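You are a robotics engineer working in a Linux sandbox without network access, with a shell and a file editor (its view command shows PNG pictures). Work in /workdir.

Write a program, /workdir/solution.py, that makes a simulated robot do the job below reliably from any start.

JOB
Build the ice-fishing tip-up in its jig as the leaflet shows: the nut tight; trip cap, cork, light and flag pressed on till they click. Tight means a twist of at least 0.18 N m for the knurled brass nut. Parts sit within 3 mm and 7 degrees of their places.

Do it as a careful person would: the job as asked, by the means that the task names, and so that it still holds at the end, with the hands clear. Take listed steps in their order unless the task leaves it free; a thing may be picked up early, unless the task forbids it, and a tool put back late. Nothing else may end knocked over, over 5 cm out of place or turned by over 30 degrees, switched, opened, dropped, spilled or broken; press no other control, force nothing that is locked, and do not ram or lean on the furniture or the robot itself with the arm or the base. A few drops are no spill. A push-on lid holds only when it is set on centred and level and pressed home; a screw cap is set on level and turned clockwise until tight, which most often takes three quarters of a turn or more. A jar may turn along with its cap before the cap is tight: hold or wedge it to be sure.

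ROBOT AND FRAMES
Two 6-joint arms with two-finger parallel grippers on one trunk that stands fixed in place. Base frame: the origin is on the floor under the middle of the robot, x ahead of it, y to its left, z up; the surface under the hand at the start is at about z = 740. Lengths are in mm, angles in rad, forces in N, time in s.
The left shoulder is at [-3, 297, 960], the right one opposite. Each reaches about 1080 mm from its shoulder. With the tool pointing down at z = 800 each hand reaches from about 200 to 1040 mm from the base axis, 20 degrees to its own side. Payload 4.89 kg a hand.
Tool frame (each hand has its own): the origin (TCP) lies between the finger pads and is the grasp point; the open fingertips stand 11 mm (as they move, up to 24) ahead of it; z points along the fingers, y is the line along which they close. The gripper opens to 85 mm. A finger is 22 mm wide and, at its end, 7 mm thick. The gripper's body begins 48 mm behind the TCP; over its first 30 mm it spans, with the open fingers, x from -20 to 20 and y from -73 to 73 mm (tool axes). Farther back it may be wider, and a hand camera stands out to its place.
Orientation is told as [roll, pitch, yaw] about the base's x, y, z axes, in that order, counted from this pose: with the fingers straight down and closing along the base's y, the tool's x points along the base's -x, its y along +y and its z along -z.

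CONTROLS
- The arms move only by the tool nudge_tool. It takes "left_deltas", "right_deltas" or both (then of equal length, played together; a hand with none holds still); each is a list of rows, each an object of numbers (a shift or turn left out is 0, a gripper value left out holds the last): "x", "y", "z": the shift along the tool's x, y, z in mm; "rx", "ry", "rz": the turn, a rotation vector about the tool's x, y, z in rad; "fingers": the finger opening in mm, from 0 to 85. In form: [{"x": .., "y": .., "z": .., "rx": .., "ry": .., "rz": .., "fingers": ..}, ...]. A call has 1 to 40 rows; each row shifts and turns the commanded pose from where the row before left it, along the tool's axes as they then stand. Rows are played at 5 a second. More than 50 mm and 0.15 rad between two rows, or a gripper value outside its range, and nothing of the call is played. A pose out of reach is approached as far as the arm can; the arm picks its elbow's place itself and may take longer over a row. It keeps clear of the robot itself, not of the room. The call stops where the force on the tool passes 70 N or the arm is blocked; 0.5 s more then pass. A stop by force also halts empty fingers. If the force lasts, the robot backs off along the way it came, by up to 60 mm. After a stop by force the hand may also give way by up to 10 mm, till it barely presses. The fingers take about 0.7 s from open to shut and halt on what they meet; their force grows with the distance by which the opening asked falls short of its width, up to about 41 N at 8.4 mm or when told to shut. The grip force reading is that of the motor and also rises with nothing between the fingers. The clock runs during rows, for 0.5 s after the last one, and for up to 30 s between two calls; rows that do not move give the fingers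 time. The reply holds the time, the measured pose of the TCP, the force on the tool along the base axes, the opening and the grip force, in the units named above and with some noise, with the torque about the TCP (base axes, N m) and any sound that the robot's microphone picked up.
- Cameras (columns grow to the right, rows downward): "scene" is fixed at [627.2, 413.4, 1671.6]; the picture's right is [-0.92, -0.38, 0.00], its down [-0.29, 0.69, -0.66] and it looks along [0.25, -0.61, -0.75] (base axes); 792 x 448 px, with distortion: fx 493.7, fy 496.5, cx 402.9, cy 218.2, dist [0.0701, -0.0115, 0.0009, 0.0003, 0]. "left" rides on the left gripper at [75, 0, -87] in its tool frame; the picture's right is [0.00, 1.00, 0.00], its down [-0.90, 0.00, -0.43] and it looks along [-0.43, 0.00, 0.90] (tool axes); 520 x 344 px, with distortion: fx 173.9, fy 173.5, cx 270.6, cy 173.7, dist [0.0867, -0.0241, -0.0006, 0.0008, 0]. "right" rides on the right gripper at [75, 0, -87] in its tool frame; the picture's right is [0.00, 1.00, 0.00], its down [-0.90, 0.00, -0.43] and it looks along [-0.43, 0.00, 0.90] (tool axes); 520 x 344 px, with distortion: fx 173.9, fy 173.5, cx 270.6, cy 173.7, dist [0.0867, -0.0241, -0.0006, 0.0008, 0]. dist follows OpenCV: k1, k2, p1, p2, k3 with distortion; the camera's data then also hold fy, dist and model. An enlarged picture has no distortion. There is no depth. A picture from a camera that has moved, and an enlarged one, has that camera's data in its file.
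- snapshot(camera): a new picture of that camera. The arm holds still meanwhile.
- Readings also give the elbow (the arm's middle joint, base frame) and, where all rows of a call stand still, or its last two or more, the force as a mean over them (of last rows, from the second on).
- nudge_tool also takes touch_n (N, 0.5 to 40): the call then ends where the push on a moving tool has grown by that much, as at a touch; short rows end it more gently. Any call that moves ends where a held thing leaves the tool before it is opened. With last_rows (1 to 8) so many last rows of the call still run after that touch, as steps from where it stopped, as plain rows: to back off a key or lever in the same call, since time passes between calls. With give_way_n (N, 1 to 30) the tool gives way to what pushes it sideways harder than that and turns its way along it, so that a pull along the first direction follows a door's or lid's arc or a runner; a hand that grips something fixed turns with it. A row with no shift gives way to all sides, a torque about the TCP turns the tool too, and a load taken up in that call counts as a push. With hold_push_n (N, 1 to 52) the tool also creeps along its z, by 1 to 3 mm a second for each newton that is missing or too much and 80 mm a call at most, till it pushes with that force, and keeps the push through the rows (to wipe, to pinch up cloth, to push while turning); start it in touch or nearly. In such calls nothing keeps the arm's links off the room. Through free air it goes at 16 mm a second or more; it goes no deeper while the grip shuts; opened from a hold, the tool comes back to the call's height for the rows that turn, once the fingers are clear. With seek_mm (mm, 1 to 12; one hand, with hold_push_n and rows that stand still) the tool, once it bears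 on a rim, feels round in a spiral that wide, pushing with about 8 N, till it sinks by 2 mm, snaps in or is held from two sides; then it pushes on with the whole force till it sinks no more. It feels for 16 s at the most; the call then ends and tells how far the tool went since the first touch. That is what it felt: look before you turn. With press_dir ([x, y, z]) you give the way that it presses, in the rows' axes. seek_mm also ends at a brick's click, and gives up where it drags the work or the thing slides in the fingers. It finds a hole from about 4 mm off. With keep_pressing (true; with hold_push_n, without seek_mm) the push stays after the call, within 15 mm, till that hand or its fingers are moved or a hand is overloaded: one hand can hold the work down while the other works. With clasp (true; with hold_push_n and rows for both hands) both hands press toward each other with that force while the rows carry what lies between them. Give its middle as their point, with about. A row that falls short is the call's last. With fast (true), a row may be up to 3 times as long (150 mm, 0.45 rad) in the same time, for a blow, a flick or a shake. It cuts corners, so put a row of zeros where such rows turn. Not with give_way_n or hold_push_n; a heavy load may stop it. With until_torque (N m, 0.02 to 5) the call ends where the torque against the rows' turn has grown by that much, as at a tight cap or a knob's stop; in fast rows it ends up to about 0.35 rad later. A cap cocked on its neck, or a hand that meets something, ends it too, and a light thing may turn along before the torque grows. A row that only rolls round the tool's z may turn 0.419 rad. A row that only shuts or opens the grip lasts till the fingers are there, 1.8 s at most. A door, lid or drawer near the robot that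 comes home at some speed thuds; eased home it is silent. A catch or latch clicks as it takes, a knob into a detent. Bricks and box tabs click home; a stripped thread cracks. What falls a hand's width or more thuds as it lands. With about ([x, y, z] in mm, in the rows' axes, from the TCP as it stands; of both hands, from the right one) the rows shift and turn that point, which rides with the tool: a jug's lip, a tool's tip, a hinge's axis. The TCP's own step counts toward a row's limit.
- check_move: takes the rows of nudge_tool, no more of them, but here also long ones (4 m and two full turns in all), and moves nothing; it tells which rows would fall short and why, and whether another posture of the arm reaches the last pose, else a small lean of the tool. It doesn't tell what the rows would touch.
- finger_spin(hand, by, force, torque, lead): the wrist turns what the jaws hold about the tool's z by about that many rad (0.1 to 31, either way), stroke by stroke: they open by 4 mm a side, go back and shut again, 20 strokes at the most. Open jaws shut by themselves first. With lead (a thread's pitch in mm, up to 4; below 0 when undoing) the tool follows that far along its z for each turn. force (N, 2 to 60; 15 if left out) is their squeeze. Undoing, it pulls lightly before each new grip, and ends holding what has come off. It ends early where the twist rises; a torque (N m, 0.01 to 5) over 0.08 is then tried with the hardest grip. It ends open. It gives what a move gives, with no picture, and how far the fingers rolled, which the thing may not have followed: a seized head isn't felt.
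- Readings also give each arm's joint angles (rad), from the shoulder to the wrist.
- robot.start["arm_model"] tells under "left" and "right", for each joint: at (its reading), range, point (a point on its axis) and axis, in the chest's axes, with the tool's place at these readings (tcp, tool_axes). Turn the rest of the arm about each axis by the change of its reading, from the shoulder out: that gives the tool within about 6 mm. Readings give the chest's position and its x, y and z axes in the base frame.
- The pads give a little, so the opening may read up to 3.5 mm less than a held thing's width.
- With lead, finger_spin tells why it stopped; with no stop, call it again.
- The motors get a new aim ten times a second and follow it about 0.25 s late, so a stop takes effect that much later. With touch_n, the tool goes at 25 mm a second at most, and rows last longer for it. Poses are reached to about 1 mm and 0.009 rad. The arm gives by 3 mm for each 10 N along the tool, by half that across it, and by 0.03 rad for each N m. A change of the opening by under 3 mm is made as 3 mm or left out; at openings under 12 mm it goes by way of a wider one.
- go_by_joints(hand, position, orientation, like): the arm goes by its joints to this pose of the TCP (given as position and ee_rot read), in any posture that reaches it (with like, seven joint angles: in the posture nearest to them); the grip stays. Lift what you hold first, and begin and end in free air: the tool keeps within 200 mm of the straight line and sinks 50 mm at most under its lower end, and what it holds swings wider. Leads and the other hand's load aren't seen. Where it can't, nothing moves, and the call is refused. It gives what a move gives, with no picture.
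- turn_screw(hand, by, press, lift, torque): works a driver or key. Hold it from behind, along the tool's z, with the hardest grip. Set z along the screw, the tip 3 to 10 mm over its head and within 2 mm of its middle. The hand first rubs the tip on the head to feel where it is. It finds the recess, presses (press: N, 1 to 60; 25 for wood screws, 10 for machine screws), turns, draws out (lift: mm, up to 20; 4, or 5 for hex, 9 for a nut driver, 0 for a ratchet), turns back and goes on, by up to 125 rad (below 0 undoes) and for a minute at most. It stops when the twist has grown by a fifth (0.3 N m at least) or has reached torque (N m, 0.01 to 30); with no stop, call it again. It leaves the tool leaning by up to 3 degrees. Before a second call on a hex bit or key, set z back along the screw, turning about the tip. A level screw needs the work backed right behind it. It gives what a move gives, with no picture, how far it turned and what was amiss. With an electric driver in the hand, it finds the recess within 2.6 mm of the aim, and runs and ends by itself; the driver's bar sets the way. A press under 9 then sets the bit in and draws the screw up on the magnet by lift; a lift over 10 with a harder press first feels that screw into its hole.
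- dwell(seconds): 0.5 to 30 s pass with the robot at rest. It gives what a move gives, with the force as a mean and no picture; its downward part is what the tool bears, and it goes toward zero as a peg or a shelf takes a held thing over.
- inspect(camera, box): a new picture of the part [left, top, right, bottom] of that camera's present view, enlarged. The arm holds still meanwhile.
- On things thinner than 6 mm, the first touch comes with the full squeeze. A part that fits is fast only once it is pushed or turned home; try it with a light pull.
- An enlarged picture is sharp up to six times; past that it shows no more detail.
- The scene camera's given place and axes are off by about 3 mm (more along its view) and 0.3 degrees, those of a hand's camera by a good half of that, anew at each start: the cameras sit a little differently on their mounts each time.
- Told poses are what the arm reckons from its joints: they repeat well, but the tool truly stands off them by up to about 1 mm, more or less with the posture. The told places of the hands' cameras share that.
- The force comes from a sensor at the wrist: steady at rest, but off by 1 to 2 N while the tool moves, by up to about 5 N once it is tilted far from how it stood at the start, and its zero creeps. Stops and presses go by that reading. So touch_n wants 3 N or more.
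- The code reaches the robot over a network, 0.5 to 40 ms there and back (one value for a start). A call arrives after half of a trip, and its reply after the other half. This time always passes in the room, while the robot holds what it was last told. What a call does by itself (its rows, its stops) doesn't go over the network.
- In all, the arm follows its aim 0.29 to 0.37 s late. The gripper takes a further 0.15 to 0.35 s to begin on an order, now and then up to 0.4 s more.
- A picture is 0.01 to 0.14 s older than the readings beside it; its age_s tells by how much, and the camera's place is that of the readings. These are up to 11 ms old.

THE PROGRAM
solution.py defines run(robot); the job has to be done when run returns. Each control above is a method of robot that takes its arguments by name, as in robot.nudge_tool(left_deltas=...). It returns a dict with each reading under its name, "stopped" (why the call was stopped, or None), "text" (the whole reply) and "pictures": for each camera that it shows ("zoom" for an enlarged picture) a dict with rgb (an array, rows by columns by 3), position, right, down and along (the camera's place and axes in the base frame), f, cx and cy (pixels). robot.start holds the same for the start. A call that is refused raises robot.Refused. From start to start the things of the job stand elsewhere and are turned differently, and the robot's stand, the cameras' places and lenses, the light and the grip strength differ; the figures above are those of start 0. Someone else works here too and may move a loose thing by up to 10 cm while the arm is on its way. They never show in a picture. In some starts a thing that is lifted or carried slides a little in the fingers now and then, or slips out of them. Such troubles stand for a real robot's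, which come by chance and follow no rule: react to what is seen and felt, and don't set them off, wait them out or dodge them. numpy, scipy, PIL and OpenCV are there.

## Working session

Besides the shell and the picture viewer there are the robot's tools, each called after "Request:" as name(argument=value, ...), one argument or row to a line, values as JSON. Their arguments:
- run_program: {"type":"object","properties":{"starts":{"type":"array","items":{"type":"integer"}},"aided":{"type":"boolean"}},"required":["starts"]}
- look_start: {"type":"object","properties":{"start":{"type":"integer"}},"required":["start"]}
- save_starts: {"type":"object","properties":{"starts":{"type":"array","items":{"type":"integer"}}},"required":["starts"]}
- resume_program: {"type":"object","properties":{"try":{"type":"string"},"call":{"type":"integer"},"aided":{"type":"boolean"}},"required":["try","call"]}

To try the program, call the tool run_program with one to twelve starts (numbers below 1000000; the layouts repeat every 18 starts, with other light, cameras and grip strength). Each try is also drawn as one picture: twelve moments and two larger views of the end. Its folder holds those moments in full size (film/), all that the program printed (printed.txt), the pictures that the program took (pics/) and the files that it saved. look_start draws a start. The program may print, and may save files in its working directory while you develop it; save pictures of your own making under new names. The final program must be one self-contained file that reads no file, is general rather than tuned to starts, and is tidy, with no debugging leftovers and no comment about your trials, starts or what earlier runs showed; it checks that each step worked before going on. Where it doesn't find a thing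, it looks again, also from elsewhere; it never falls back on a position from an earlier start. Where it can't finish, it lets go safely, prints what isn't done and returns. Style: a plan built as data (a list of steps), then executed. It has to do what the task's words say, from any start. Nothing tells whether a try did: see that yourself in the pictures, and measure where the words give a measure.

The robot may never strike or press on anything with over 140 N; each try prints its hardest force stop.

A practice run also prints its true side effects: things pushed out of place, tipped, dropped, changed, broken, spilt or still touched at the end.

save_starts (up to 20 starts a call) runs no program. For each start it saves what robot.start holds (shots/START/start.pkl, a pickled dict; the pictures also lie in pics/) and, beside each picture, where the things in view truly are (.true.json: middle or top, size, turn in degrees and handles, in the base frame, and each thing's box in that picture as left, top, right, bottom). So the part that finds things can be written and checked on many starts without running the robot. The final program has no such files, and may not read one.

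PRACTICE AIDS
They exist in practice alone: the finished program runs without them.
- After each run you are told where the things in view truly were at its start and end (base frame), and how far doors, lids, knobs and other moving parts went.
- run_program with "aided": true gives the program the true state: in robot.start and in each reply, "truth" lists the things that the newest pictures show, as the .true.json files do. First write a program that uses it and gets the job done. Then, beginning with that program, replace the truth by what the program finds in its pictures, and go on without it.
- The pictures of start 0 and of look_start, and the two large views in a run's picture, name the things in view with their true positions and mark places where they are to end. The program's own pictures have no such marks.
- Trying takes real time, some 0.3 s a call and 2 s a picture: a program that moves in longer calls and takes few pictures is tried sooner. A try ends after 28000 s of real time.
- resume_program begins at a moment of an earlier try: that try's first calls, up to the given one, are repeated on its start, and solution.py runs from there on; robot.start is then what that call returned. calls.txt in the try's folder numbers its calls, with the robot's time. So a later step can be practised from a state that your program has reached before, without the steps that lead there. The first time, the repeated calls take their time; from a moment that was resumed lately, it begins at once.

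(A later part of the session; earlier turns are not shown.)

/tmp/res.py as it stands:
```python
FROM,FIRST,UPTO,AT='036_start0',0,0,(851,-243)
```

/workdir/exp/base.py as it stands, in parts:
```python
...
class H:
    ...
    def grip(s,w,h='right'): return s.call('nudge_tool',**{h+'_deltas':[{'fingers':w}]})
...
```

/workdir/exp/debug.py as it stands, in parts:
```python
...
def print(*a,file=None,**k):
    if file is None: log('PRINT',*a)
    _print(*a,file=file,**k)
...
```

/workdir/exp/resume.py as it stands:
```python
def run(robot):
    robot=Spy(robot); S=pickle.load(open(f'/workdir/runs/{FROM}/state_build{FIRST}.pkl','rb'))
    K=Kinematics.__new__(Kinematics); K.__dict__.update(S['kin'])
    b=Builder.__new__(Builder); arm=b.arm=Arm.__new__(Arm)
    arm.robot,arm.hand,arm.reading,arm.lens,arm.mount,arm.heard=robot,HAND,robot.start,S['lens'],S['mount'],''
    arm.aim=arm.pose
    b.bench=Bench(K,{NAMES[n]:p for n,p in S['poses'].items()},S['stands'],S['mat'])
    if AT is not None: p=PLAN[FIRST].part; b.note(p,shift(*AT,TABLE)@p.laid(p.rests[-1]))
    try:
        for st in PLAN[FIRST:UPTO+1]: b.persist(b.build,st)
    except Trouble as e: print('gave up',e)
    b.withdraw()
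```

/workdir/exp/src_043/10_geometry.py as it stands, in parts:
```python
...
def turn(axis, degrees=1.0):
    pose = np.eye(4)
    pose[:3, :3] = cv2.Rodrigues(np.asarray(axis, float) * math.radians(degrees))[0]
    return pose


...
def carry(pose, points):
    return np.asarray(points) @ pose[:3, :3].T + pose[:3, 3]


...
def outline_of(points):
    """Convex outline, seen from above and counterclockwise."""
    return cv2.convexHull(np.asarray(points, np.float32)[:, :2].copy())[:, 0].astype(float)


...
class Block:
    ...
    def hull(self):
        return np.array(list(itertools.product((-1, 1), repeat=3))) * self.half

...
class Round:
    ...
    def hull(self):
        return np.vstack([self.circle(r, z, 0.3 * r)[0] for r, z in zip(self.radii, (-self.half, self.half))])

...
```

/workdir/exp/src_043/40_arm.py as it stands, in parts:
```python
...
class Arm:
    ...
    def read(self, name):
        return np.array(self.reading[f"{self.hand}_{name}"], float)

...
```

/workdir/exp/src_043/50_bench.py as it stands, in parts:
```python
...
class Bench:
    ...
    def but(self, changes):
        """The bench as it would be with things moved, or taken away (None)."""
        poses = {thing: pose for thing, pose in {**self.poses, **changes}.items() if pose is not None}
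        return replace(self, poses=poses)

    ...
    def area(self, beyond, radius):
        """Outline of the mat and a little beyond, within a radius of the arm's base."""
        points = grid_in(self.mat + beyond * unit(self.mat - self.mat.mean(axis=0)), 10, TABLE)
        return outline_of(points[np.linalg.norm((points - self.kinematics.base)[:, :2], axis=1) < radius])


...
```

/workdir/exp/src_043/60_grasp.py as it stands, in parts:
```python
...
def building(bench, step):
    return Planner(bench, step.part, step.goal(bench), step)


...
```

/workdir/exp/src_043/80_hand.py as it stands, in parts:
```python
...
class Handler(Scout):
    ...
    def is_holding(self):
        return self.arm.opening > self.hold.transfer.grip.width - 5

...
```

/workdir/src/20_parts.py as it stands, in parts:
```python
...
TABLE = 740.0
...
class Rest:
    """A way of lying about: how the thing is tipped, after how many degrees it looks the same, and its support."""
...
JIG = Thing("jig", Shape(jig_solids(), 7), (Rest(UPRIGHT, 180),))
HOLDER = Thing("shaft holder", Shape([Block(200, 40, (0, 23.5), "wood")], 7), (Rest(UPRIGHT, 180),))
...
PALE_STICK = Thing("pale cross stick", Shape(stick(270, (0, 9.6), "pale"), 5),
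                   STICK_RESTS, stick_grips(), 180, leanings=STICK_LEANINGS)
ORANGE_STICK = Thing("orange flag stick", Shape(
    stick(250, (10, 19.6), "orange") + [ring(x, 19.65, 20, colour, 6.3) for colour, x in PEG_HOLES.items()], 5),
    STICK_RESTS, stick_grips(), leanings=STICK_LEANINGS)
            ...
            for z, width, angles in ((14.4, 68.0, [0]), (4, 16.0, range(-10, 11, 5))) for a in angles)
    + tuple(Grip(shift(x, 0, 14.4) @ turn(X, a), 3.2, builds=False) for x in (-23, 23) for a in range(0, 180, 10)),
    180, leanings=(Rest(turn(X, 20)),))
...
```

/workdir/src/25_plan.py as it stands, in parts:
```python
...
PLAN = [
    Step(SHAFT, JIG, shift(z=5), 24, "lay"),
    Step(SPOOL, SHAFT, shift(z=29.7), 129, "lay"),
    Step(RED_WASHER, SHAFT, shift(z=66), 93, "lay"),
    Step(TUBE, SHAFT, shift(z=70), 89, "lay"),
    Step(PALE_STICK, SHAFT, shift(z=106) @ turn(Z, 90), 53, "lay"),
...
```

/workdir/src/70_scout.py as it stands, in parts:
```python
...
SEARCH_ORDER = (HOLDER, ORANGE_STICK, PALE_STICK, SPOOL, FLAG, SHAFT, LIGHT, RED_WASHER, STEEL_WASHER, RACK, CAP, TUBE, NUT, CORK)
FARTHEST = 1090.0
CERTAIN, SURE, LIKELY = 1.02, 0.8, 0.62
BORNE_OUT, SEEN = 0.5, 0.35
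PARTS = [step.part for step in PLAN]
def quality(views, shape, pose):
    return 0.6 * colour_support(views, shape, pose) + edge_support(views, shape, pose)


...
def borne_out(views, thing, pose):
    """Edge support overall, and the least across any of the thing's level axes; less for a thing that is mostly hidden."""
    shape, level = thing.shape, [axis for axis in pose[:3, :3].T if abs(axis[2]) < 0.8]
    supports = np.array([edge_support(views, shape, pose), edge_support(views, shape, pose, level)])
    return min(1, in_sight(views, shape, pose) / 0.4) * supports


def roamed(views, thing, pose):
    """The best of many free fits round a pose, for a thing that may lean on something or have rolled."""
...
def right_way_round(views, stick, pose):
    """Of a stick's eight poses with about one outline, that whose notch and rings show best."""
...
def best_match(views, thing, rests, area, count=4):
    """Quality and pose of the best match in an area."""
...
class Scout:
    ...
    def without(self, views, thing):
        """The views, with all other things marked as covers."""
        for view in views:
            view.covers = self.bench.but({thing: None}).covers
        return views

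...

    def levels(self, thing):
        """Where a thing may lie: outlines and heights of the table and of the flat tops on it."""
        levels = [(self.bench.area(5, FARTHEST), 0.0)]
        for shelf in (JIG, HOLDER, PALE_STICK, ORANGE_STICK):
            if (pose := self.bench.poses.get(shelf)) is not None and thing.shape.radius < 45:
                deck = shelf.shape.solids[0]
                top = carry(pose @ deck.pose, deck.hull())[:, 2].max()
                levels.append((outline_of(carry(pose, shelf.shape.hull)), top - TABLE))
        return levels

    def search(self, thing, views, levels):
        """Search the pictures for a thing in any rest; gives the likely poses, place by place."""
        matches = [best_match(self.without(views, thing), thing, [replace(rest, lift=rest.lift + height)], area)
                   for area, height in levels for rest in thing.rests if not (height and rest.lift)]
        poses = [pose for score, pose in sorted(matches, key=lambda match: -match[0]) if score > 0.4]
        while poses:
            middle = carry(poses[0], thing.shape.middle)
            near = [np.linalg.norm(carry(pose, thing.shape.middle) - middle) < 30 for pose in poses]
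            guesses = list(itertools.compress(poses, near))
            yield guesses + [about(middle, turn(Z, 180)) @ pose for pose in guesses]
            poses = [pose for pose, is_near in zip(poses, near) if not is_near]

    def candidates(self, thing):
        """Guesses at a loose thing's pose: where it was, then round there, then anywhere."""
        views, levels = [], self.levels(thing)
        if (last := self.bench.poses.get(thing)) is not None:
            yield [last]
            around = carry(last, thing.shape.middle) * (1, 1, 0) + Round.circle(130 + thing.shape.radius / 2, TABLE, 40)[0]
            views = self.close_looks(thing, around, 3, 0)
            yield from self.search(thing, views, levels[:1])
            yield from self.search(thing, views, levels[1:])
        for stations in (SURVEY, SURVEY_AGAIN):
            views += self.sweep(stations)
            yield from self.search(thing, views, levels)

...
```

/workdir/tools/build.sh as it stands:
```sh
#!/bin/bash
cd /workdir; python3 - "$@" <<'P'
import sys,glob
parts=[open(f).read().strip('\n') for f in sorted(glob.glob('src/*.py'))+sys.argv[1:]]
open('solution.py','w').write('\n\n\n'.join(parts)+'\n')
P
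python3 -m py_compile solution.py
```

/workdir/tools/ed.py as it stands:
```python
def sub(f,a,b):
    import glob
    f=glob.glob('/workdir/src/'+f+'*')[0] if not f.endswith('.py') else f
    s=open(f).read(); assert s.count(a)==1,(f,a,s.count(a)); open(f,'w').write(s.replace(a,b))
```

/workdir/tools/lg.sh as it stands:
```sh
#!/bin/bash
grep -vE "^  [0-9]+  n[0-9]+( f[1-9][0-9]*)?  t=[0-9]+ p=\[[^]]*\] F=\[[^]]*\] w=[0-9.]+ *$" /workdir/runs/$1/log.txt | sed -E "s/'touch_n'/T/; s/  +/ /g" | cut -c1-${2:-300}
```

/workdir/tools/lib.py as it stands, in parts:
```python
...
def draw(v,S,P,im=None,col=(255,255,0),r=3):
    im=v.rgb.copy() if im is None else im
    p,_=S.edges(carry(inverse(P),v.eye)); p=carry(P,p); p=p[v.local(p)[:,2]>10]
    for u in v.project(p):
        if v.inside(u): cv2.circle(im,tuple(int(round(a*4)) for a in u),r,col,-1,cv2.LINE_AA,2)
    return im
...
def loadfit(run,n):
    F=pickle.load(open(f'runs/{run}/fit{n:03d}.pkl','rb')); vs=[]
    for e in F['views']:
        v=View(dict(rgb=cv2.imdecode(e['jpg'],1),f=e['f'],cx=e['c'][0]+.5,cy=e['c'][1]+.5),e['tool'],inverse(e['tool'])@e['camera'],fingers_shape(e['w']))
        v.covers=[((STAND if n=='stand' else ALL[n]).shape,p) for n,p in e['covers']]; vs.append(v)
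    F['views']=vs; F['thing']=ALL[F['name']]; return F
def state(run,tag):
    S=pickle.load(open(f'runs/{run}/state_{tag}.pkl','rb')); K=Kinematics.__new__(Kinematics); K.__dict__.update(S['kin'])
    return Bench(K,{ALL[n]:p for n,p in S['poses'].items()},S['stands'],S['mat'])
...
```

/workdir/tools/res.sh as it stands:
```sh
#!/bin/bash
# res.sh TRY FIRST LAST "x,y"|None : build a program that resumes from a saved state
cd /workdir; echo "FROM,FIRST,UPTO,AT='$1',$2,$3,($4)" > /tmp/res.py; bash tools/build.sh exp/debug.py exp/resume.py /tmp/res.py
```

```bash
cd /workdir; sed -n 356,366p runs/043_start509/log.txt | cut -c1-160; sed -n 427,437p runs/043_start506/log.txt | cut -c1-160; bash tools/res.sh 043_start500 8 8 "768,-533"
```

```text
INJECT drop black trip cap at share 0.00 [ 706. -598.  826.]
  334  n1 f24  t=872 p=[706.5, -597.5, 826.1] F=[-1.5, 0.1, -1.0] w=24.8 
  335  n1 f0  t=873 p=[706.5, -597.5, 826.1] F=[-1.1, 0.3, -0.7] w=0.0 
PRINT Setback: injected drop.
  336 dwell n0 {'seconds': 1.5} t=875 p=[706.5, -597.6, 826.1] F=[-1.5, 0.6, -0.9] w=0.0 
  337  n1 f26  t=877 p=[706.5, -597.5, 826.1] F=[-1.0, 0.3, -0.8] w=25.9 
  338  n5 {'touch_n': 10.0} t=880 p=[706.3, -597.3, 886.6] F=[-0.8, 0.7, -0.6] w=25.9 
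  339  n1 f85  t=882 p=[706.3, -597.4, 886.7] F=[-0.7, 1.0, -0.7] w=84.7 
  340  n18  t=886 p=[881.7, -237.0, 1003.2] F=[-1.5, -0.3, -0.5] w=84.7 
  342  n11  t=889 p=[869.1, -216.8, 999.6] F=[-0.4, -0.7, -0.4] w=84.7 
FIT 50 seat cap moved [0. 0. 0.] [0. 0. 0.] edge 0.17/0.12 at [ 890.2 -235.3  894.9] err [190.2 356.7 155.7] yaw -0.0/-149.0 NOT FOUND
INJECT drop black trip cap at share 0.11 [ 940. -401.  910.]
  392  n1 f24  t=1057 p=[939.5, -400.8, 910.7] F=[-0.5, 0.4, 0.6] w=24.8 heard: thud
  393  n1 f0  t=1058 p=[939.5, -400.8, 910.6] F=[-0.4, 0.2, 0.6] w=0.0 
PRINT Setback: injected drop.
  394 dwell n0 {'seconds': 1.5} t=1061 p=[939.5, -400.9, 910.7] F=[-0.4, 0.2, 0.5] w=0.0 
  395  n1 f26  t=1062 p=[939.5, -400.8, 910.6] F=[-0.4, 0.4, 0.5] w=26.0 
  396  n5 {'touch_n': 10.0} t=1065 p=[939.6, -401.0, 971.1] F=[-0.1, 0.4, 0.6] w=26.0 
  397  n1 f85  t=1067 p=[939.6, -401.0, 971.0] F=[0.2, 0.7, 0.4] w=85.2 
  398  n8  t=1070 p=[878.9, -238.5, 1004.0] F=[0.5, 0.1, -1.0] w=85.2 
  400  n11  t=1073 p=[867.6, -217.4, 1001.0] F=[1.5, -1.5, -0.2] w=85.2 
FIT 60 seat cap moved [0. 0. 0.] [ 0. -0.  0.] edge 0.15/0.11 at [ 890.2 -235.3  895. ] err [-118.8   50.6  155.8] yaw 0.0/-117.0 NOT FOUND
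```

Request:
resume_program(
  try="043_start500",
  call=494,
  aided=true,
)

```text
start 500: the program ran to its end; ended at 1401 s after 53 calls; force stops 0; side effects: none; picture: runs/044_start500/film.png
truly, at the start (base frame, mm): spool shaft middle [910.0, -560.0, 824.0], turned -90.0 degrees; line spool middle [811.0, -600.0, 758.0], turned -5.0 degrees; red drag washer middle [870.0, -90.0, 756.0], turned -90.0 degrees; black guide tube middle [650.0, -544.0, 758.0], turned -85.0 degrees; pale cross stick middle [719.0, -113.0, 750.0], turned -120.0 degrees; orange flag stick middle [1030.0, -189.0, 750.0], turned 88.0 degrees; steel top washer middle [870.0, -35.0, 756.0], turned -90.0 degrees; knurled brass nut middle [967.0, -666.0, 747.0], turned -168.0 degrees; black trip cap middle [674.0, -614.0, 749.0], turned -162.0 degrees; red signal flag middle [827.0, -438.0, 748.0], turned 9.0 degrees; green strike light middle [950.0, -557.0, 749.0], turned 57.0 degrees; hook cork middle [843.0, -493.0, 749.0], turned -107.0 degrees
truly, at the end (base frame, mm): spool shaft middle [890.0, -335.0, 825.0], turned -93.0 degrees; line spool middle [890.0, -335.0, 793.0], turned -66.0 degrees; red drag washer middle [890.0, -335.0, 813.0], turned 4.0 degrees; black guide tube middle [890.0, -335.0, 833.0], turned -58.0 degrees; pale cross stick middle [890.0, -335.0, 861.0], turned 90.0 degrees; orange flag stick middle [890.0, -335.0, 861.0], turned 180.0 degrees; steel top washer middle [890.0, -335.0, 873.0], turned 171.0 degrees; knurled brass nut middle [890.0, -335.0, 882.0], turned 174.0 degrees; black trip cap middle [890.0, -335.0, 904.0], turned -3.0 degrees; red signal flag middle [729.0, -425.0, 747.0], turned -105.0 degrees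; green strike light middle [950.0, -557.0, 749.0], turned 57.0 degrees; hook cork middle [843.0, -493.0, 749.0], turned -107.0 degrees
```

```bash
cd /workdir; bash tools/lg.sh 044_start500 220; bash tools/res.sh 043_start509 8 8 "700,-592"
```

```text
STEP 8 black trip cap call 0
> locate black trip cap [784s]
FIT 1 confirm cap moved [1.7 0.1 0.1] [-0. 0. -0.3] edge 0.12/0.08 at [ 769.7 -524.1 748.1] err [ 9.7 -1.9 0.1] n1 score 0.12 up [-0. 1. 0.]
> search [793s]
FIT 2 confirm cap moved [ 0.5 0.1 -0.3] [-10.6 1.1 -3.2] edge 0.88/0.74 at [ 768.3 -533.6 747.9] err [-0.2 -0.3 -0.3] n2 score 0.78 up [ 0.2 1. -0. ]
> take black trip cap cost 5.3 w3 tilt 21/51 slide 0.0 goal [ 745.6 -534.3 742.7] [801s]
FIT 3 hover cap moved [-0. -0. 0.] [-0.1 -0. -0.1] edge 0.85/0.73 at [ 768.3 -533.7 747.9] err [-0.2 -0.3 -0.3] 
 19 n11 {T: 7.0} t=1334 p=[742.0, -550.9, 769.2] F=[0.8, -0.3, 0.3] w=19.6 
 22 n1 f0 t=1337 p=[741.5, -549.9, 770.0] F=[0.3, 0.3, -0.2] w=3.9 
> set_down [808s]
 25 n6 {T: 5.0} t=1344 p=[734.3, -560.2, 778.6] F=[1.5, -2.9, 0.8] w=3.9 
 lower [10] from [ 0.5 -0.6 31.8] lean [-0.2 -0.1 -0.1] height 9.9
 26 n16 {T: 3.5} t=1348 p=[734.8, -561.1, 768.0] F=[1.3, -3.4, 1.9] w=3.9 stopped in row 14: TOUCH
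 lower [-6. 3.5] from [ 0.6 -0.4 9.9] lean [-0.2 -0.1 -0.1] height -0.6
 28 n6 {T: 10.0} t=1352 p=[757.1, -600.7, 805.8] F=[0.9, -2.7, 0.2] w=14.0 
> locate black trip cap [815s]
FIT 4 confirm cap moved [ 3.1 -4.2 -2.5] [14. 12.4 -7.8] edge 0.92/0.88 at [ 746.7 -536.5 739.7] err [-0.4 -0.3 -0.5] n1 score 0.79 up [0. 0. 1.]
> take black trip cap cost 1.3 w16 tilt 1/0 slide 0.0 goal [ 889.8 -335.8 894. ] [821s]
FIT 5 hover cap moved [-0. -0. 0.] [-0.1 -0.1 -0. ] edge 0.90/0.60 at [ 746.7 -536.5 739.7] err [-0.5 -0.4 -0.5] 
 37 n11 {T: 7.0} t=1369 p=[746.0, -536.1, 765.6] F=[-0.1, -0.2, -0.1] w=31.6 
 38 n1 f0 t=1370 p=[746.0, -536.0, 765.6] F=[-0.4, 0.3, -0.1] w=16.0 
FIT 6 learn cap moved [0.1 0.1 0.1] [ 0. -0.2 0.2] edge 0.80/0.76 at [ 746.6 -536.6 739.6] err [-0.6 -0.3 -0.5] misread [-0.7 -0.1 1.2] None
> enter [828s]
FIT 7 slide cap moved [-0. 0. -0.] [ 0. 0. -1.] edge 0.86/0.69 at [ 890.9 -335.6 913.9] err [ 0.9 -0.5 -2.3] shift 1.0
 44 n13 {T: 5.0} t=1382 p=[889.9, -335.7, 922.3] F=[-0.2, -0.3, 0.7] w=16.0 
 lower [1.5] from [ 0.4 0.2 13.7] lean [ 0.1 -0.2 0.1] height 2.3
 45 n22 {T: 14.0} t=1385 p=[889.7, -335.9, 920.0] F=[-0.1, -0.5, 1.5] w=15.7 heard: snap stopped in row 11: TOUCH
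 lower [-19.7 14. ] from [0.3 0. 2.3] lean [ 0. -0.1 0.1] height -0.0
 47 n5 {T: 10.0} t=1389 p=[889.7, -335.6, 980.1] F=[-0.7, -0.3, -0.2] w=26.0 
FIT 8 seat cap moved [-0.4 -0.1 0.4] [-0.4 -0. -2.6] edge 0.94/0.83 at [ 889.5 -335.9 894.4] err [-0.5 -0.8 -0.7] yaw -2.5/-3.0 askew False fastened True
> withdraw [851s]
```

Request:
resume_program(
  try="043_start509",
  call=339,
  aided=true,
)

```text
start 509: the program ran to its end; ended at 1002 s after 60 calls; force stops 0; side effects: none; picture: runs/045_start509/film.png
truly, at the start (base frame, mm): spool shaft middle [910.0, -460.0, 824.0], turned -90.0 degrees; line spool middle [780.0, -513.0, 758.0], turned 164.0 degrees; red drag washer middle [870.0, 10.0, 756.0], turned -90.0 degrees; black guide tube middle [849.0, -637.0, 758.0], turned -11.0 degrees; pale cross stick middle [735.0, 94.0, 750.0], turned 107.0 degrees; orange flag stick middle [1009.0, -127.0, 750.0], turned -108.0 degrees; steel top washer middle [870.0, 65.0, 756.0], turned -90.0 degrees; knurled brass nut middle [986.0, -568.0, 747.0], turned -88.0 degrees; black trip cap middle [708.0, -596.0, 749.0], turned -133.0 degrees; red signal flag middle [805.0, -663.0, 746.0], turned 2.0 degrees; green strike light middle [802.0, -606.0, 749.0], turned 29.0 degrees; hook cork middle [703.0, -377.0, 749.0], turned -140.0 degrees
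truly, at the end (base frame, mm): spool shaft middle [890.0, -235.0, 825.0], turned -93.0 degrees; line spool middle [890.0, -235.0, 793.0], turned -49.0 degrees; red drag washer middle [890.0, -235.0, 813.0], turned -155.0 degrees; black guide tube middle [890.0, -235.0, 833.0], turned 15.0 degrees; pale cross stick middle [890.0, -235.0, 861.0], turned -90.0 degrees; orange flag stick middle [891.0, -235.0, 861.0], turned -180.0 degrees; steel top washer middle [891.0, -235.0, 873.0], turned -180.0 degrees; knurled brass nut middle [890.0, -235.0, 882.0], turned -48.0 degrees; black trip cap middle [890.0, -235.0, 904.0], turned -179.0 degrees; red signal flag middle [805.0, -663.0, 747.0], turned 2.0 degrees; green strike light middle [802.0, -606.0, 749.0], turned 29.0 degrees; hook cork middle [703.0, -377.0, 749.0], turned -140.0 degrees
Setback: the black trip cap wasn't grasped.
```

```bash
cd /workdir; bash tools/lg.sh 045_start509 220 | head -50; bash tools/res.sh 043_start506 8 8 "1008,-290"
```

```text
STEP 8 black trip cap call 0
> locate black trip cap [514s]
FIT 1 confirm cap moved [-2.1 1.3 4.7] [116.6 26. 31.6] edge 0.61/0.54 at [ 698.8 -595. 760.4] err [-2.1 1.3 4.7] n1 score 0.53 up [ 0.2 -0.5 -0.9]
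> take black trip cap cost 5.4 w16 tilt 46/18 slide 2.0 goal [ 699.8 -597.2 748. ] [529s]
FIT 2 hover cap moved [ 0.1 -0.1 0.1] [ 0.1 -0.1 0.2] edge 0.45/0.40 at [ 698.9 -595.1 760.4] err [-2. 1.2 4.7] 
 12 n11 {T: 7.0} t=906 p=[689.9, -586.2, 772.5] F=[0.1, -0.9, -0.6] w=32.5 
 14 n1 f0 t=909 p=[690.2, -585.7, 778.9] F=[-0.4, -0.6, 11.3] w=0.0 
PRINT Setback: the black trip cap wasn't grasped.
> locate black trip cap [538s]
FIT 3 confirm cap moved [ 4.7 -0.2 -4.2] [41.4 48.9 -0.7] edge 0.83/0.70 at [ 707.3 -598.6 748.9] err [-0.2 -0. 0.6] n1 score 0.70 up [-0.2 -1. -0. ]
> take black trip cap cost 15.5 w3 tilt 31/61 slide 4.0 goal [ 706.4 -595. 740. ] [547s]
FIT 4 hover cap moved [-0.1 -0.1 -0.4] [ 0. -0.1 -0.1] edge 0.87/0.80 at [ 707.2 -598.7 748.4] err [-0.3 -0.1 0.1] 
 25 n11 {T: 7.0} t=933 p=[674.5, -589.8, 769.8] F=[0.0, -1.0, 0.1] w=19.6 
 27 n1 f0 t=936 p=[673.3, -589.1, 770.0] F=[0.5, -1.3, 0.9] w=3.8 
> set_down [555s]
 30 n6 {T: 5.0} t=944 p=[699.6, -627.7, 774.8] F=[-3.1, 1.9, -3.5] w=3.8 
 lower [10] from [ 0.8 -0.3 31.6] lean [ 0. -0. -0.1] height 10.1
 31 n17 {T: 3.5} t=948 p=[699.3, -626.9, 764.4] F=[-2.2, 1.6, -2.0] w=3.8 stopped in row 14: TOUCH
 lower [-6. 3.5] from [ 0.2 -0.5 10.1] lean [ 0. -0. -0.1] height -0.3
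 33 n5 {T: 10.0} t=952 p=[699.1, -627.3, 824.4] F=[-3.2, 2.2, -2.8] w=14.0 
> locate black trip cap [564s]
FIT 5 confirm cap moved [-0.1 0.7 -0.4] [-0.1 -0.1 -3.6] edge 0.93/0.88 at [ 706.3 -594.3 739.6] err [ 0.3 -0.3 -0.5] n1 score 0.93 up [-0. -0. 1.]
> take black trip cap cost 1.1 w16 tilt 8/8 slide 0.0 goal [ 890.2 -235.3 894.9] [568s]
FIT 6 hover cap moved [ 0. -0.1 -0.1] [ 0. -0.2 0.9] edge 0.94/0.70 at [ 706.4 -594.3 739.5] err [ 0.3 -0.3 -0.6] 
 42 n11 {T: 7.0} t=967 p=[704.8, -595.6, 766.6] F=[-1.6, 0.2, 0.1] w=31.5 
 45 n1 f0 t=971 p=[705.6, -595.0, 765.5] F=[-1.5, 0.2, 0.4] w=15.7 
FIT 7 learn cap moved [-0.2 -0.3 -0.1] [ 0. 0.1 -0. ] edge 0.82/0.74 at [ 706.8 -594.7 739.7] err [-0.2 -0.7 -0.5] misread [-1. 0. 1.] None
> enter [576s]
FIT 8 slide cap moved [-0. -0. 0.] [ 0.2 -0. 1.5] edge 0.68/0.65 at [ 891.7 -236.7 914.7] err [ 0.7 -0.6 -1.4] shift 1.5
 51 n12 {T: 5.0} t=984 p=[889.6, -234.9, 922.2] F=[-0.4, 0.3, -0.4] w=15.7 
 lower [1.5] from [ 0.2 -0.3 13.4] lean [ 0. 0.1 -0. ] height 1.5
 52 n22 {T: 14.0} t=986 p=[889.6, -235.0, 920.6] F=[-2.9, -0.7, 1.1] w=15.7 heard: snap stopped in row 12: TOUCH
 lower [-20.5 14. ] from [ 0.4 -0.2 1.5] lean [ 0. 0.1 -0. ] height -0.1
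 54 n5 {T: 10.0} t=991 p=[889.3, -235.1, 981.1] F=[-0.7, 0.1, 0.0] w=25.5 
FIT 9 seat cap moved [ 0.3 -0.1 0.1] [-0.1 0.1 -0.5] edge 0.86/0.82 at [ 890.4 -235.4 895. ] err [ 0.4 -0.4 -0.1] yaw -0.5/-179.0 askew False fastened True
> withdraw [597s]
```

Request:
resume_program(
  try="043_start506",
  call=397,
  aided=true,
)

```text
start 506: the program ran to its end; ended at 1234 s after 73 calls; force stops 0; side effects: none; picture: runs/046_start506/film.png
truly, at the start (base frame, mm): spool shaft middle [910.0, -460.0, 824.0], turned -90.0 degrees; line spool middle [667.0, -564.0, 758.0], turned 9.0 degrees; red drag washer middle [870.0, 10.0, 756.0], turned -90.0 degrees; black guide tube middle [783.0, -583.0, 758.0], turned 165.0 degrees; pale cross stick middle [961.0, -50.0, 750.0], turned -84.0 degrees; orange flag stick middle [772.0, 4.0, 750.0], turned 89.0 degrees; steel top washer middle [870.0, 65.0, 756.0], turned -90.0 degrees; knurled brass nut middle [772.0, -318.0, 747.0], turned -90.0 degrees; black trip cap middle [950.0, -400.0, 749.0], turned 161.0 degrees; red signal flag middle [774.0, -419.0, 746.0], turned -116.0 degrees; green strike light middle [745.0, -544.0, 749.0], turned -179.0 degrees; hook cork middle [958.0, -283.0, 749.0], turned 24.0 degrees
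truly, at the end (base frame, mm): spool shaft middle [890.0, -235.0, 825.0], turned -90.0 degrees; line spool middle [891.0, -235.0, 793.0], turned 157.0 degrees; red drag washer middle [891.0, -236.0, 813.0], turned -79.0 degrees; black guide tube middle [890.0, -236.0, 833.0], turned -167.0 degrees; pale cross stick middle [890.0, -236.0, 861.0], turned -90.0 degrees; orange flag stick middle [890.0, -236.0, 861.0], turned -179.0 degrees; steel top washer middle [890.0, -236.0, 873.0], turned -179.0 degrees; knurled brass nut middle [890.0, -235.0, 882.0], turned -50.0 degrees; black trip cap middle [890.0, -235.0, 904.0], turned 0.0 degrees; red signal flag middle [774.0, -419.0, 747.0], turned -116.0 degrees; green strike light middle [745.0, -544.0, 749.0], turned -179.0 degrees; hook cork middle [714.0, -186.0, 749.0], turned 147.0 degrees
```

```bash
cd /workdir; bash tools/lg.sh 046_start506 220 | head -70
```

```text
STEP 8 black trip cap call 0
> locate black trip cap [593s]
FIT 1 confirm cap moved [0.7 2.3 0.1] [-0. 0. -1.7] edge 0.20/0.17 at [1009. -278.9 748.1] err [-0.3 -1.7 0.1] n1 score 0.00 up [-0. 1. 0.]
> search [604s]
FIT 2 confirm cap moved [ 0.2 0.2 -0.1] [ 4.5 -9.6 3.4] edge 0.81/0.76 at [1017.4 -289.9 749.4] err [0.6 0.1 0.4] n2 score 0.76 up [-0.1 1. -0.1]
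> take black trip cap cost 2.7 w3 tilt 38/29 slide 0.0 goal [736.7 -78.9 748. ] [618s]
FIT 3 hover cap moved [-0. -0. -0.] [ 0. -0. -0.2] edge 0.74/0.23 at [1017.4 -290. 749.4] err [0.6 0.1 0.4] 
 18 n11 {T: 7.0} t=1110 p=[1008.2, -270.3, 769.1] F=[1.0, 1.4, -0.9] w=19.5 
 20 n1 f0 t=1113 p=[1009.5, -269.6, 769.1] F=[1.3, 1.4, -0.5] w=4.0 
> set_down [626s]
 23 n6 {T: 5.0} t=1126 p=[717.9, -66.7, 776.7] F=[-0.3, 2.3, 0.7] w=4.0 
 lower [10] from [-0.5 -0.7 31.7] lean [-0.1 0.1 0.1] height 9.7
 24 n16 {T: 3.5} t=1129 p=[718.0, -66.8, 766.6] F=[-0.2, 2.1, 2.1] w=4.0 stopped in row 13: TOUCH
 lower [-6. 3.5] from [-0.4 -1. 9.7] lean [-0.1 0.1 0.1] height -0.3
 26 n5 {T: 10.0} t=1134 p=[717.6, -66.8, 826.4] F=[-0.4, 2.6, 0.0] w=13.9 
> locate black trip cap [638s]
FIT 4 confirm cap moved [-1.3 -0.3 0.1] [-6.6 -5.8 1.9] edge 0.78/0.73 at [735.3 -78.9 748.6] err [0.9 0.5 0. ] n1 score 0.69 up [ 0.1 1. -0.1]
> take black trip cap cost 8.5 w3 tilt 33/62 slide 2.0 goal [729. -78.3 742.7] [645s]
FIT 5 hover cap moved [ 0. 0. -0.] [-0.1 0. -0.6] edge 0.58/0.40 at [735.4 -78.9 748.6] err [0.9 0.5 0. ] 
 35 n11 {T: 7.0} t=1153 p=[721.2, -99.4, 771.1] F=[1.5, -1.0, 0.2] w=18.9 
 37 n1 f0 t=1155 p=[721.2, -99.3, 770.1] F=[2.0, -0.6, 0.6] w=4.0 
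> set_down [652s]
 40 n6 {T: 5.0} t=1163 p=[749.5, -70.9, 776.5] F=[1.9, -1.8, 2.4] w=4.0 
 lower [10] from [-1. -0.4 32.1] lean [-0.3 0. 0.1] height 9.9
 41 n16 {T: 3.5} t=1166 p=[749.6, -70.5, 767.2] F=[1.7, -2.5, 3.0] w=4.0 stopped in row 11: TOUCH
 lower [-6. 3.5] from [-0.6 -0.5 9.9] lean [-0.2 -0.1 0. ] height 0.6
 43 n5 {T: 10.0} t=1170 p=[740.4, -18.6, 795.1] F=[1.7, -1.9, 2.0] w=13.9 
> locate black trip cap [659s]
FIT 6 confirm cap moved [ 0.6 1.9 -2.6] [-19.7 5.6 -2. ] edge 0.88/0.70 at [728.7 -79.3 739.6] err [-0.3 -0.3 -0.6] n1 score 0.76 up [ 0. -0. 1.]
> take black trip cap cost 1.1 w16 tilt 8/8 slide 0.0 goal [ 890.2 -235.3 895. ] [669s]
FIT 7 hover cap moved [0. 0. 0.] [-0.1 -0. -0. ] edge 0.94/0.73 at [728.8 -79.3 739.6] err [-0.2 -0.2 -0.6] 
 53 n11 {T: 7.0} t=1198 p=[727.2, -78.6, 766.7] F=[-0.1, -0.1, 0.3] w=31.9 
 57 n1 f0 t=1203 p=[728.1, -78.7, 766.1] F=[0.1, 0.6, 0.0] w=16.1 
FIT 8 learn cap moved [-0.2 0.3 -0.1] [0. 0.1 0.1] edge 0.75/0.72 at [728.9 -78.7 739.7] err [-0.1 0.4 -0.4] misread [-0.1 -0. 0. ] None
> enter [678s]
FIT 9 slide cap moved [-0. 0. 0.] [-0.1 0. -0.5] edge 0.77/0.75 at [ 890.7 -234.4 915.4] err [-0.4 0.6 -0.7] shift 0.5
 64 n13 {T: 5.0} t=1216 p=[889.6, -235.9, 922.4] F=[-0.3, 0.5, -0.3] w=16.1 
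 lower [1.5] from [ 0.1 0.2 14. ] lean [0. 0.1 0. ] height 1.0
 65 n22 {T: 14.0} t=1219 p=[889.8, -235.6, 920.9] F=[-0.9, 1.9, 1.0] w=16.1 heard: snap stopped in row 10: TOUCH
 lower [-21. 14.] from [0.2 0.1 1. ] lean [0. 0.1 0. ] height -0.5
 67 n5 {T: 10.0} t=1223 p=[889.3, -235.4, 981.0] F=[-0.6, 0.7, -0.6] w=26.0 
FIT 10 seat cap moved [ 0.3 0. -1. ] [-0.1 -0.3 0.6] edge 0.89/0.87 at [ 890.5 -235.3 894. ] err [ 0.5 -0.4 -1.1] yaw 0.6/0.0 askew False fastened True
> withdraw [700s]
```

```bash
cd /workdir; python3 - <<'E'
exec(open('tools/ed.py').read())
sub('20','turn(X, a), 3.2, builds=False)','turn(X, a), 4.0, builds=False)')
sub('80','return self.arm.opening > self.hold.transfer.grip.width - 5','return self.arm.opening > max(self.hold.transfer.grip.width - 5, 1)')
E
bash tools/lg.sh 043_start504 200 | awk '/STEP 5/{p=1} p' | head -60; ls runs/043_start504/film | head -20
```

```text
STEP 5 orange flag stick call 246
> locate orange flag stick [986s]
FIT 30 confirm stick moved [ 0.3 -0.5 -0.3] [-0.1 0. -0. ] edge 0.81/0.78 at [797.6 -26.4 740. ] err [-0.4 -0.4 -0.1] n1 score 0.81 up [ 0. -0. 1.]
> take orange flag stick cost 0.8 w22 tilt 0/0 slide 0.0 goal [ 889.2 -235.3 851. ] [992s]
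FIT 31 hover stick moved [ 0.1 0. -0.1] [-0. 0.1 -0. ] edge 0.82/0.68 at [797.7 -26.4 739.9] err [-0.3 -0.4 -0.3] 
 254 n11 {T: 7.0} t=587 p=[804.2, 0.1, 764.6] F=[-0.4, 0.1, -0.8] w=38.0 
 255 n1 f0 t=589 p=[804.2, 0.2, 764.3] F=[-0.4, 0.0, -0.6] w=22.0 
FIT 32 learn stick moved [0.2 0.2 0.3] [ 0. -0. -0.2] edge 0.92/0.72 at [797.6 -26.2 739.6] err [-0.3 -0.2 -0.6] misread [-0. 0. 0.4] None
> enter [999s]
INJECT drop orange flag stick at share 0.74 [ 806. -183. 954.]
 260 n1 f0 t=598 p=[805.6, -182.9, 954.0] F=[-0.2, 0.6, -0.8] w=0.0 
PRINT Setback: injected drop.
 261 dwell n0 {'seconds': 1.5} t=600 p=[805.6, -182.9, 954.0] F=[-0.5, 0.5, -0.6] w=0.0 
 263 n5 {T: 10.0} t=604 p=[805.5, -182.7, 1014.2] F=[-0.5, -0.1, -1.5] w=32.0 
FIT 33 seat stick moved [0. 0. 0.] [-0. 0. 0.] edge 0.11/0.04 at [ 889.2 -235.3 851. ] err [58.2 10.7 27.8] yaw -179.9/-152.0 NOT FOUND
> locate orange flag stick [1037s]
FIT 34 confirm stick moved [1.2 0.8 0.8] [0. 0. 0.1] edge 0.07/0.06 at [ 830.4 -195.4 741.3] err [ -0.6 50.6 -81.9] n1 score 0.00 up [ 0. -0. 1.]
> search [1052s]
FIT 35 confirm stick moved [-0. -2.1 1.2] [ 86.6 -24.2 -0. ] edge 0.05/0.03 at [1053.5 -389.3 750.7] err [ 225.2 -133.8 -82.3] n6 score 0.05 up [ 0. -1. -0.]
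FIT 36 confirm stick moved [-1.7 -1.9 0.7] [ 34.7 122. 126.5] edge 0.09/0.05 at [ 985.9 -358.3 761.3] err [ 154.9 -112.3 -81.6] n2 score 0.00 up [-0. -0. -1.]
> search [1096s]
> search [1115s]
FIT 37 confirm stick moved [-8.7 19.4 2.4] [ -26.3 122.9 -125.6] edge 0.04/0.02 at [1175.3 -137.6 752.5] err [341.9 117.9 -80.5] n2 score 0.03 up [0. 1. 0.]
> search [1161s]
PRINT Setback: the orange flag stick isn't found.
FIT 38 seat stick moved [0. 0. 0.] [-0. 0. 0.] edge 0.11/0.05 at [ 889.2 -235.3 851. ] err [58.2 10.7 27.8] yaw -179.9/-152.0 NOT FOUND
> locate orange flag stick [1213s]
> search [1234s]
> search [1261s]
PRINT Setback: the orange flag stick isn't found.
FIT 39 seat stick moved [0. 0. 0.] [-0. 0. 0.] edge 0.11/0.05 at [ 889.2 -235.3 851. ] err [58.2 10.7 27.8] yaw -179.9/-152.0 NOT FOUND
> locate orange flag stick [1308s]
> search [1330s]
> search [1362s]
PRINT Setback: the orange flag stick isn't found.
> look_again [1381s]
FIT 40 seat stick moved [0. 0. 0.] [-0. 0. 0.] edge 0.09/0.04 at [ 889.2 -235.3 851. ] err [58.2 10.7 27.8] yaw -179.9/-152.0 NOT FOUND
> locate orange flag stick [1431s]
> search [1452s]
> search [1491s]
PRINT Setback: the orange flag stick isn't found.
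FIT 41 seat stick moved [0. 0. 0.] [-0. 0. 0.] edge 0.10/0.05 at [ 889.2 -235.3 851. ] err [58.2 10.7 27.8] yaw -179.9/-152.0 NOT FOUND
> locate orange flag stick [1558s]
> search [1578s]
> search [1608s]
PRINT Setback: the orange flag stick isn't found.
FIT 42 seat stick moved [0. 0. 0.] [-0. 0. 0.] edge 0.09/0.05 at [ 889.2 -235.3 851. ] err [58.2 10.7 27.8] yaw -179.9/-152.0 NOT FOUND
> locate orange flag stick [1660s]
> search [1682s]
> search [1719s]
PRINT Setback: the orange flag stick isn't found.
FIT 43 seat stick moved [0. 0. 0.] [-0. 0. 0.] edge 0.10/0.04 at [ 889.2 -235.3 851. ] err [58.2 10.7 27.8] yaw -179.9/-152.0 NOT FOUND
> locate orange flag stick [1771s]
> search [1795s]
> search [1829s]
PRINT Setback: the orange flag stick isn't found.
FIT 44 seat stick moved [0. 0. 0.] [-0. 0. 0.] edge 0.10/0.05 at [ 889.2 -235.3 851. ] err [58.2 10.7 27.8] yaw -179.9/-152.0 NOT FOUND
> locate orange flag stick [1876s]
> search [1901s]
> search [1932s]
00_0s.png
01_35s.png
02_87s.png
03_149s.png
04_262s.png
05_368s.png
06_512s.png
07_703s.png
08_994s.png
09_1181s.png
10_1401s.png
11_1647s.png
```

View /workdir/runs/043_start504/film.png

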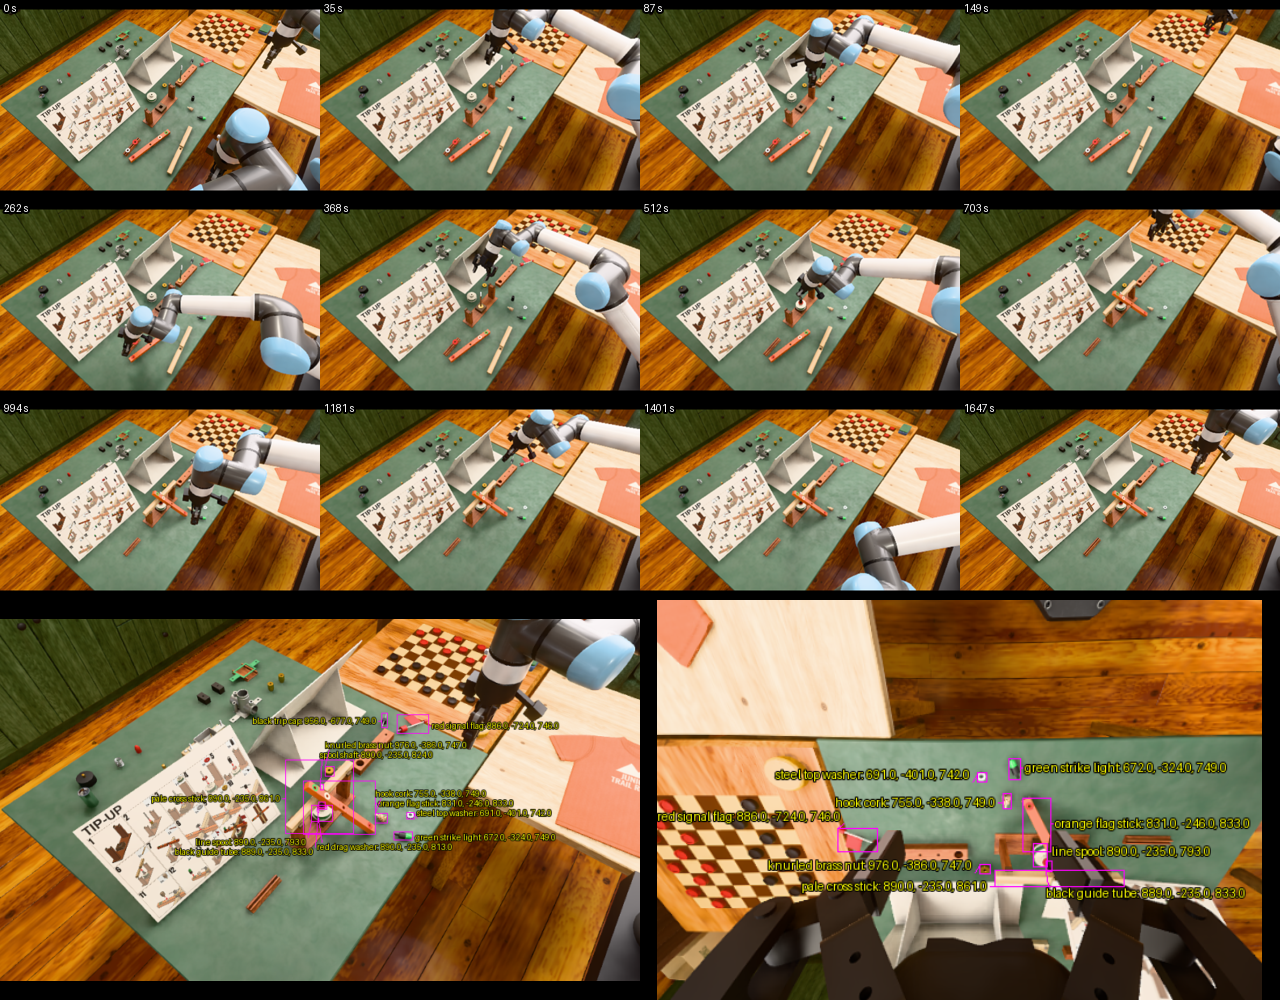

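```bash
cd /workdir; python3 - <<'E'
exec(open('tools/ed.py').read())
s=open('src/70_scout.py').read()
a=s.index('    def levels(self, thing):'); b=s.index('        poses = [pose for score, pose in sorted(matches')
s=s[:a]+'''    def lairs(self, thing):
        """Areas and rests in which a thing may lie: on the table; then a long one leaning, a short one on a flat top."""
        table = self.bench.area(5, FARTHEST)
        lairs = [(table, thing.rests)]
        if thing.shape.radius > 45:
            return lairs + [(table, [Rest(turn(Y, slope) @ thing.rests[-1].tipped) for slope in SLOPES])]
        for shelf in (JIG, HOLDER, PALE_STICK, ORANGE_STICK):
            if (pose := self.bench.poses.get(shelf)) is not None:
                deck = shelf.shape.solids[0]
                height = carry(pose @ deck.pose, deck.hull())[:, 2].max() - TABLE
                rests = [replace(rest, lift=height) for rest in thing.rests if not rest.lift]
                lairs.append((outline_of(carry(pose, shelf.shape.hull)), rests))
        return lairs

    def search(self, thing, views, lairs):
        """Search the pictures for a thing; gives the likely poses, place by place."""
        matches = [best_match(self.without(views, thing), thing, [rest], area) for area, rests in lairs for rest in rests]
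'''+s[b:]
s=s.replace('views, levels = [], self.levels(thing)','views, lairs = [], self.lairs(thing)').replace('levels[:1]','lairs[:1]').replace('levels[1:]','lairs[1:]').replace('self.search(thing, views, levels)','self.search(thing, views, lairs)')
s=s.replace('FARTHEST = 1090.0\n','FARTHEST = 1090.0\nSLOPES = (-48, -40, -32, -24, -16, -8, 8, 16, 24, 32, 40, 48)\n')
open('src/70_scout.py','w').write(s)
E
grep -n "levels" src/*; cat > /tmp/t3.py <<'E'
exec(open('/workdir/tools/lib.py').read())
for t in PARTS: print(t.name, round(t.shape.radius),end='; ')
run='043_start504'; B=state(run,'build5')
vs=loadfit(run,33)['views']+loadfit(run,34)['views']
S=Scout.__new__(Scout); S.bench=B
t=time.time()
for g in S.search(ORANGE_STICK,vs,S.lairs(ORANGE_STICK)[1:]):
    for p in g[:len(g)//2]: print(np.round(carry(p,ORANGE_STICK.shape.middle)),np.round(p[:3,0],2),quality(vs,ORANGE_STICK.shape,p),borne_out(vs,ORANGE_STICK,p))
    p=roamed(vs,ORANGE_STICK,g[0]); print(' roamed',np.round(carry(p,ORANGE_STICK.shape.middle)),np.round(p[:3,:3],2).tolist(),borne_out(vs,ORANGE_STICK,p))
    p=right_way_round(vs,ORANGE_STICK,p); print(' rwr',np.round(carry(p,ORANGE_STICK.shape.middle)),np.round(p[:3,:3],2).tolist(),borne_out(vs,ORANGE_STICK,p))
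    B2=B.but({ORANGE_STICK:p}); tr=building(B2,PLAN[5]).search(p); print(tr and tr.cost); 
    cv2.imwrite('/tmp/a.jpg',np.hstack([cv2.resize(draw(v,ORANGE_STICK.shape,p),(480,318)) for v in vs])[:,:,::-1]); break
print(time.time()-t)
E
python3 /tmp/t3.py
```

```text
spool shaft 80; line spool 34; red drag washer 14; black guide tube 20; pale cross stick 136; orange flag stick 126; steel top washer 11; knurled brass nut 16; black trip cap 35; hook cork 21; green strike light 25; red signal flag 69; [ 831. -246.  832.] [0.65 0.34 0.68] 0.883502018394352 [0.65 0.53]
[ 825. -249.  839.] [-0.59 -0.31 -0.75] 0.7027436610260549 [0.48 0.21]
[ 831. -246.  840.] [0.6  0.32 0.74] 0.6606883686583792 [0.44 0.2 ]
[ 825. -249.  831.] [-0.65 -0.34 -0.68] 0.6134455762208738 [0.4  0.12]
[ 841. -241.  818.] [-0.75 -0.4  -0.53] 0.4424159014486351 [0.33 0.3 ]
 roamed [ 831. -246.  833.] [[0.65, 0.46, 0.61], [0.34, -0.89, 0.32], [0.68, 0.0, -0.73]] [0.68 0.57]
 rwr [ 831. -246.  833.] [[-0.65, 0.47, -0.6], [-0.34, -0.88, -0.32], [-0.68, 0.0, 0.73]] [0.72 0.67]
1.5603098325561038
27.113454580307007
```

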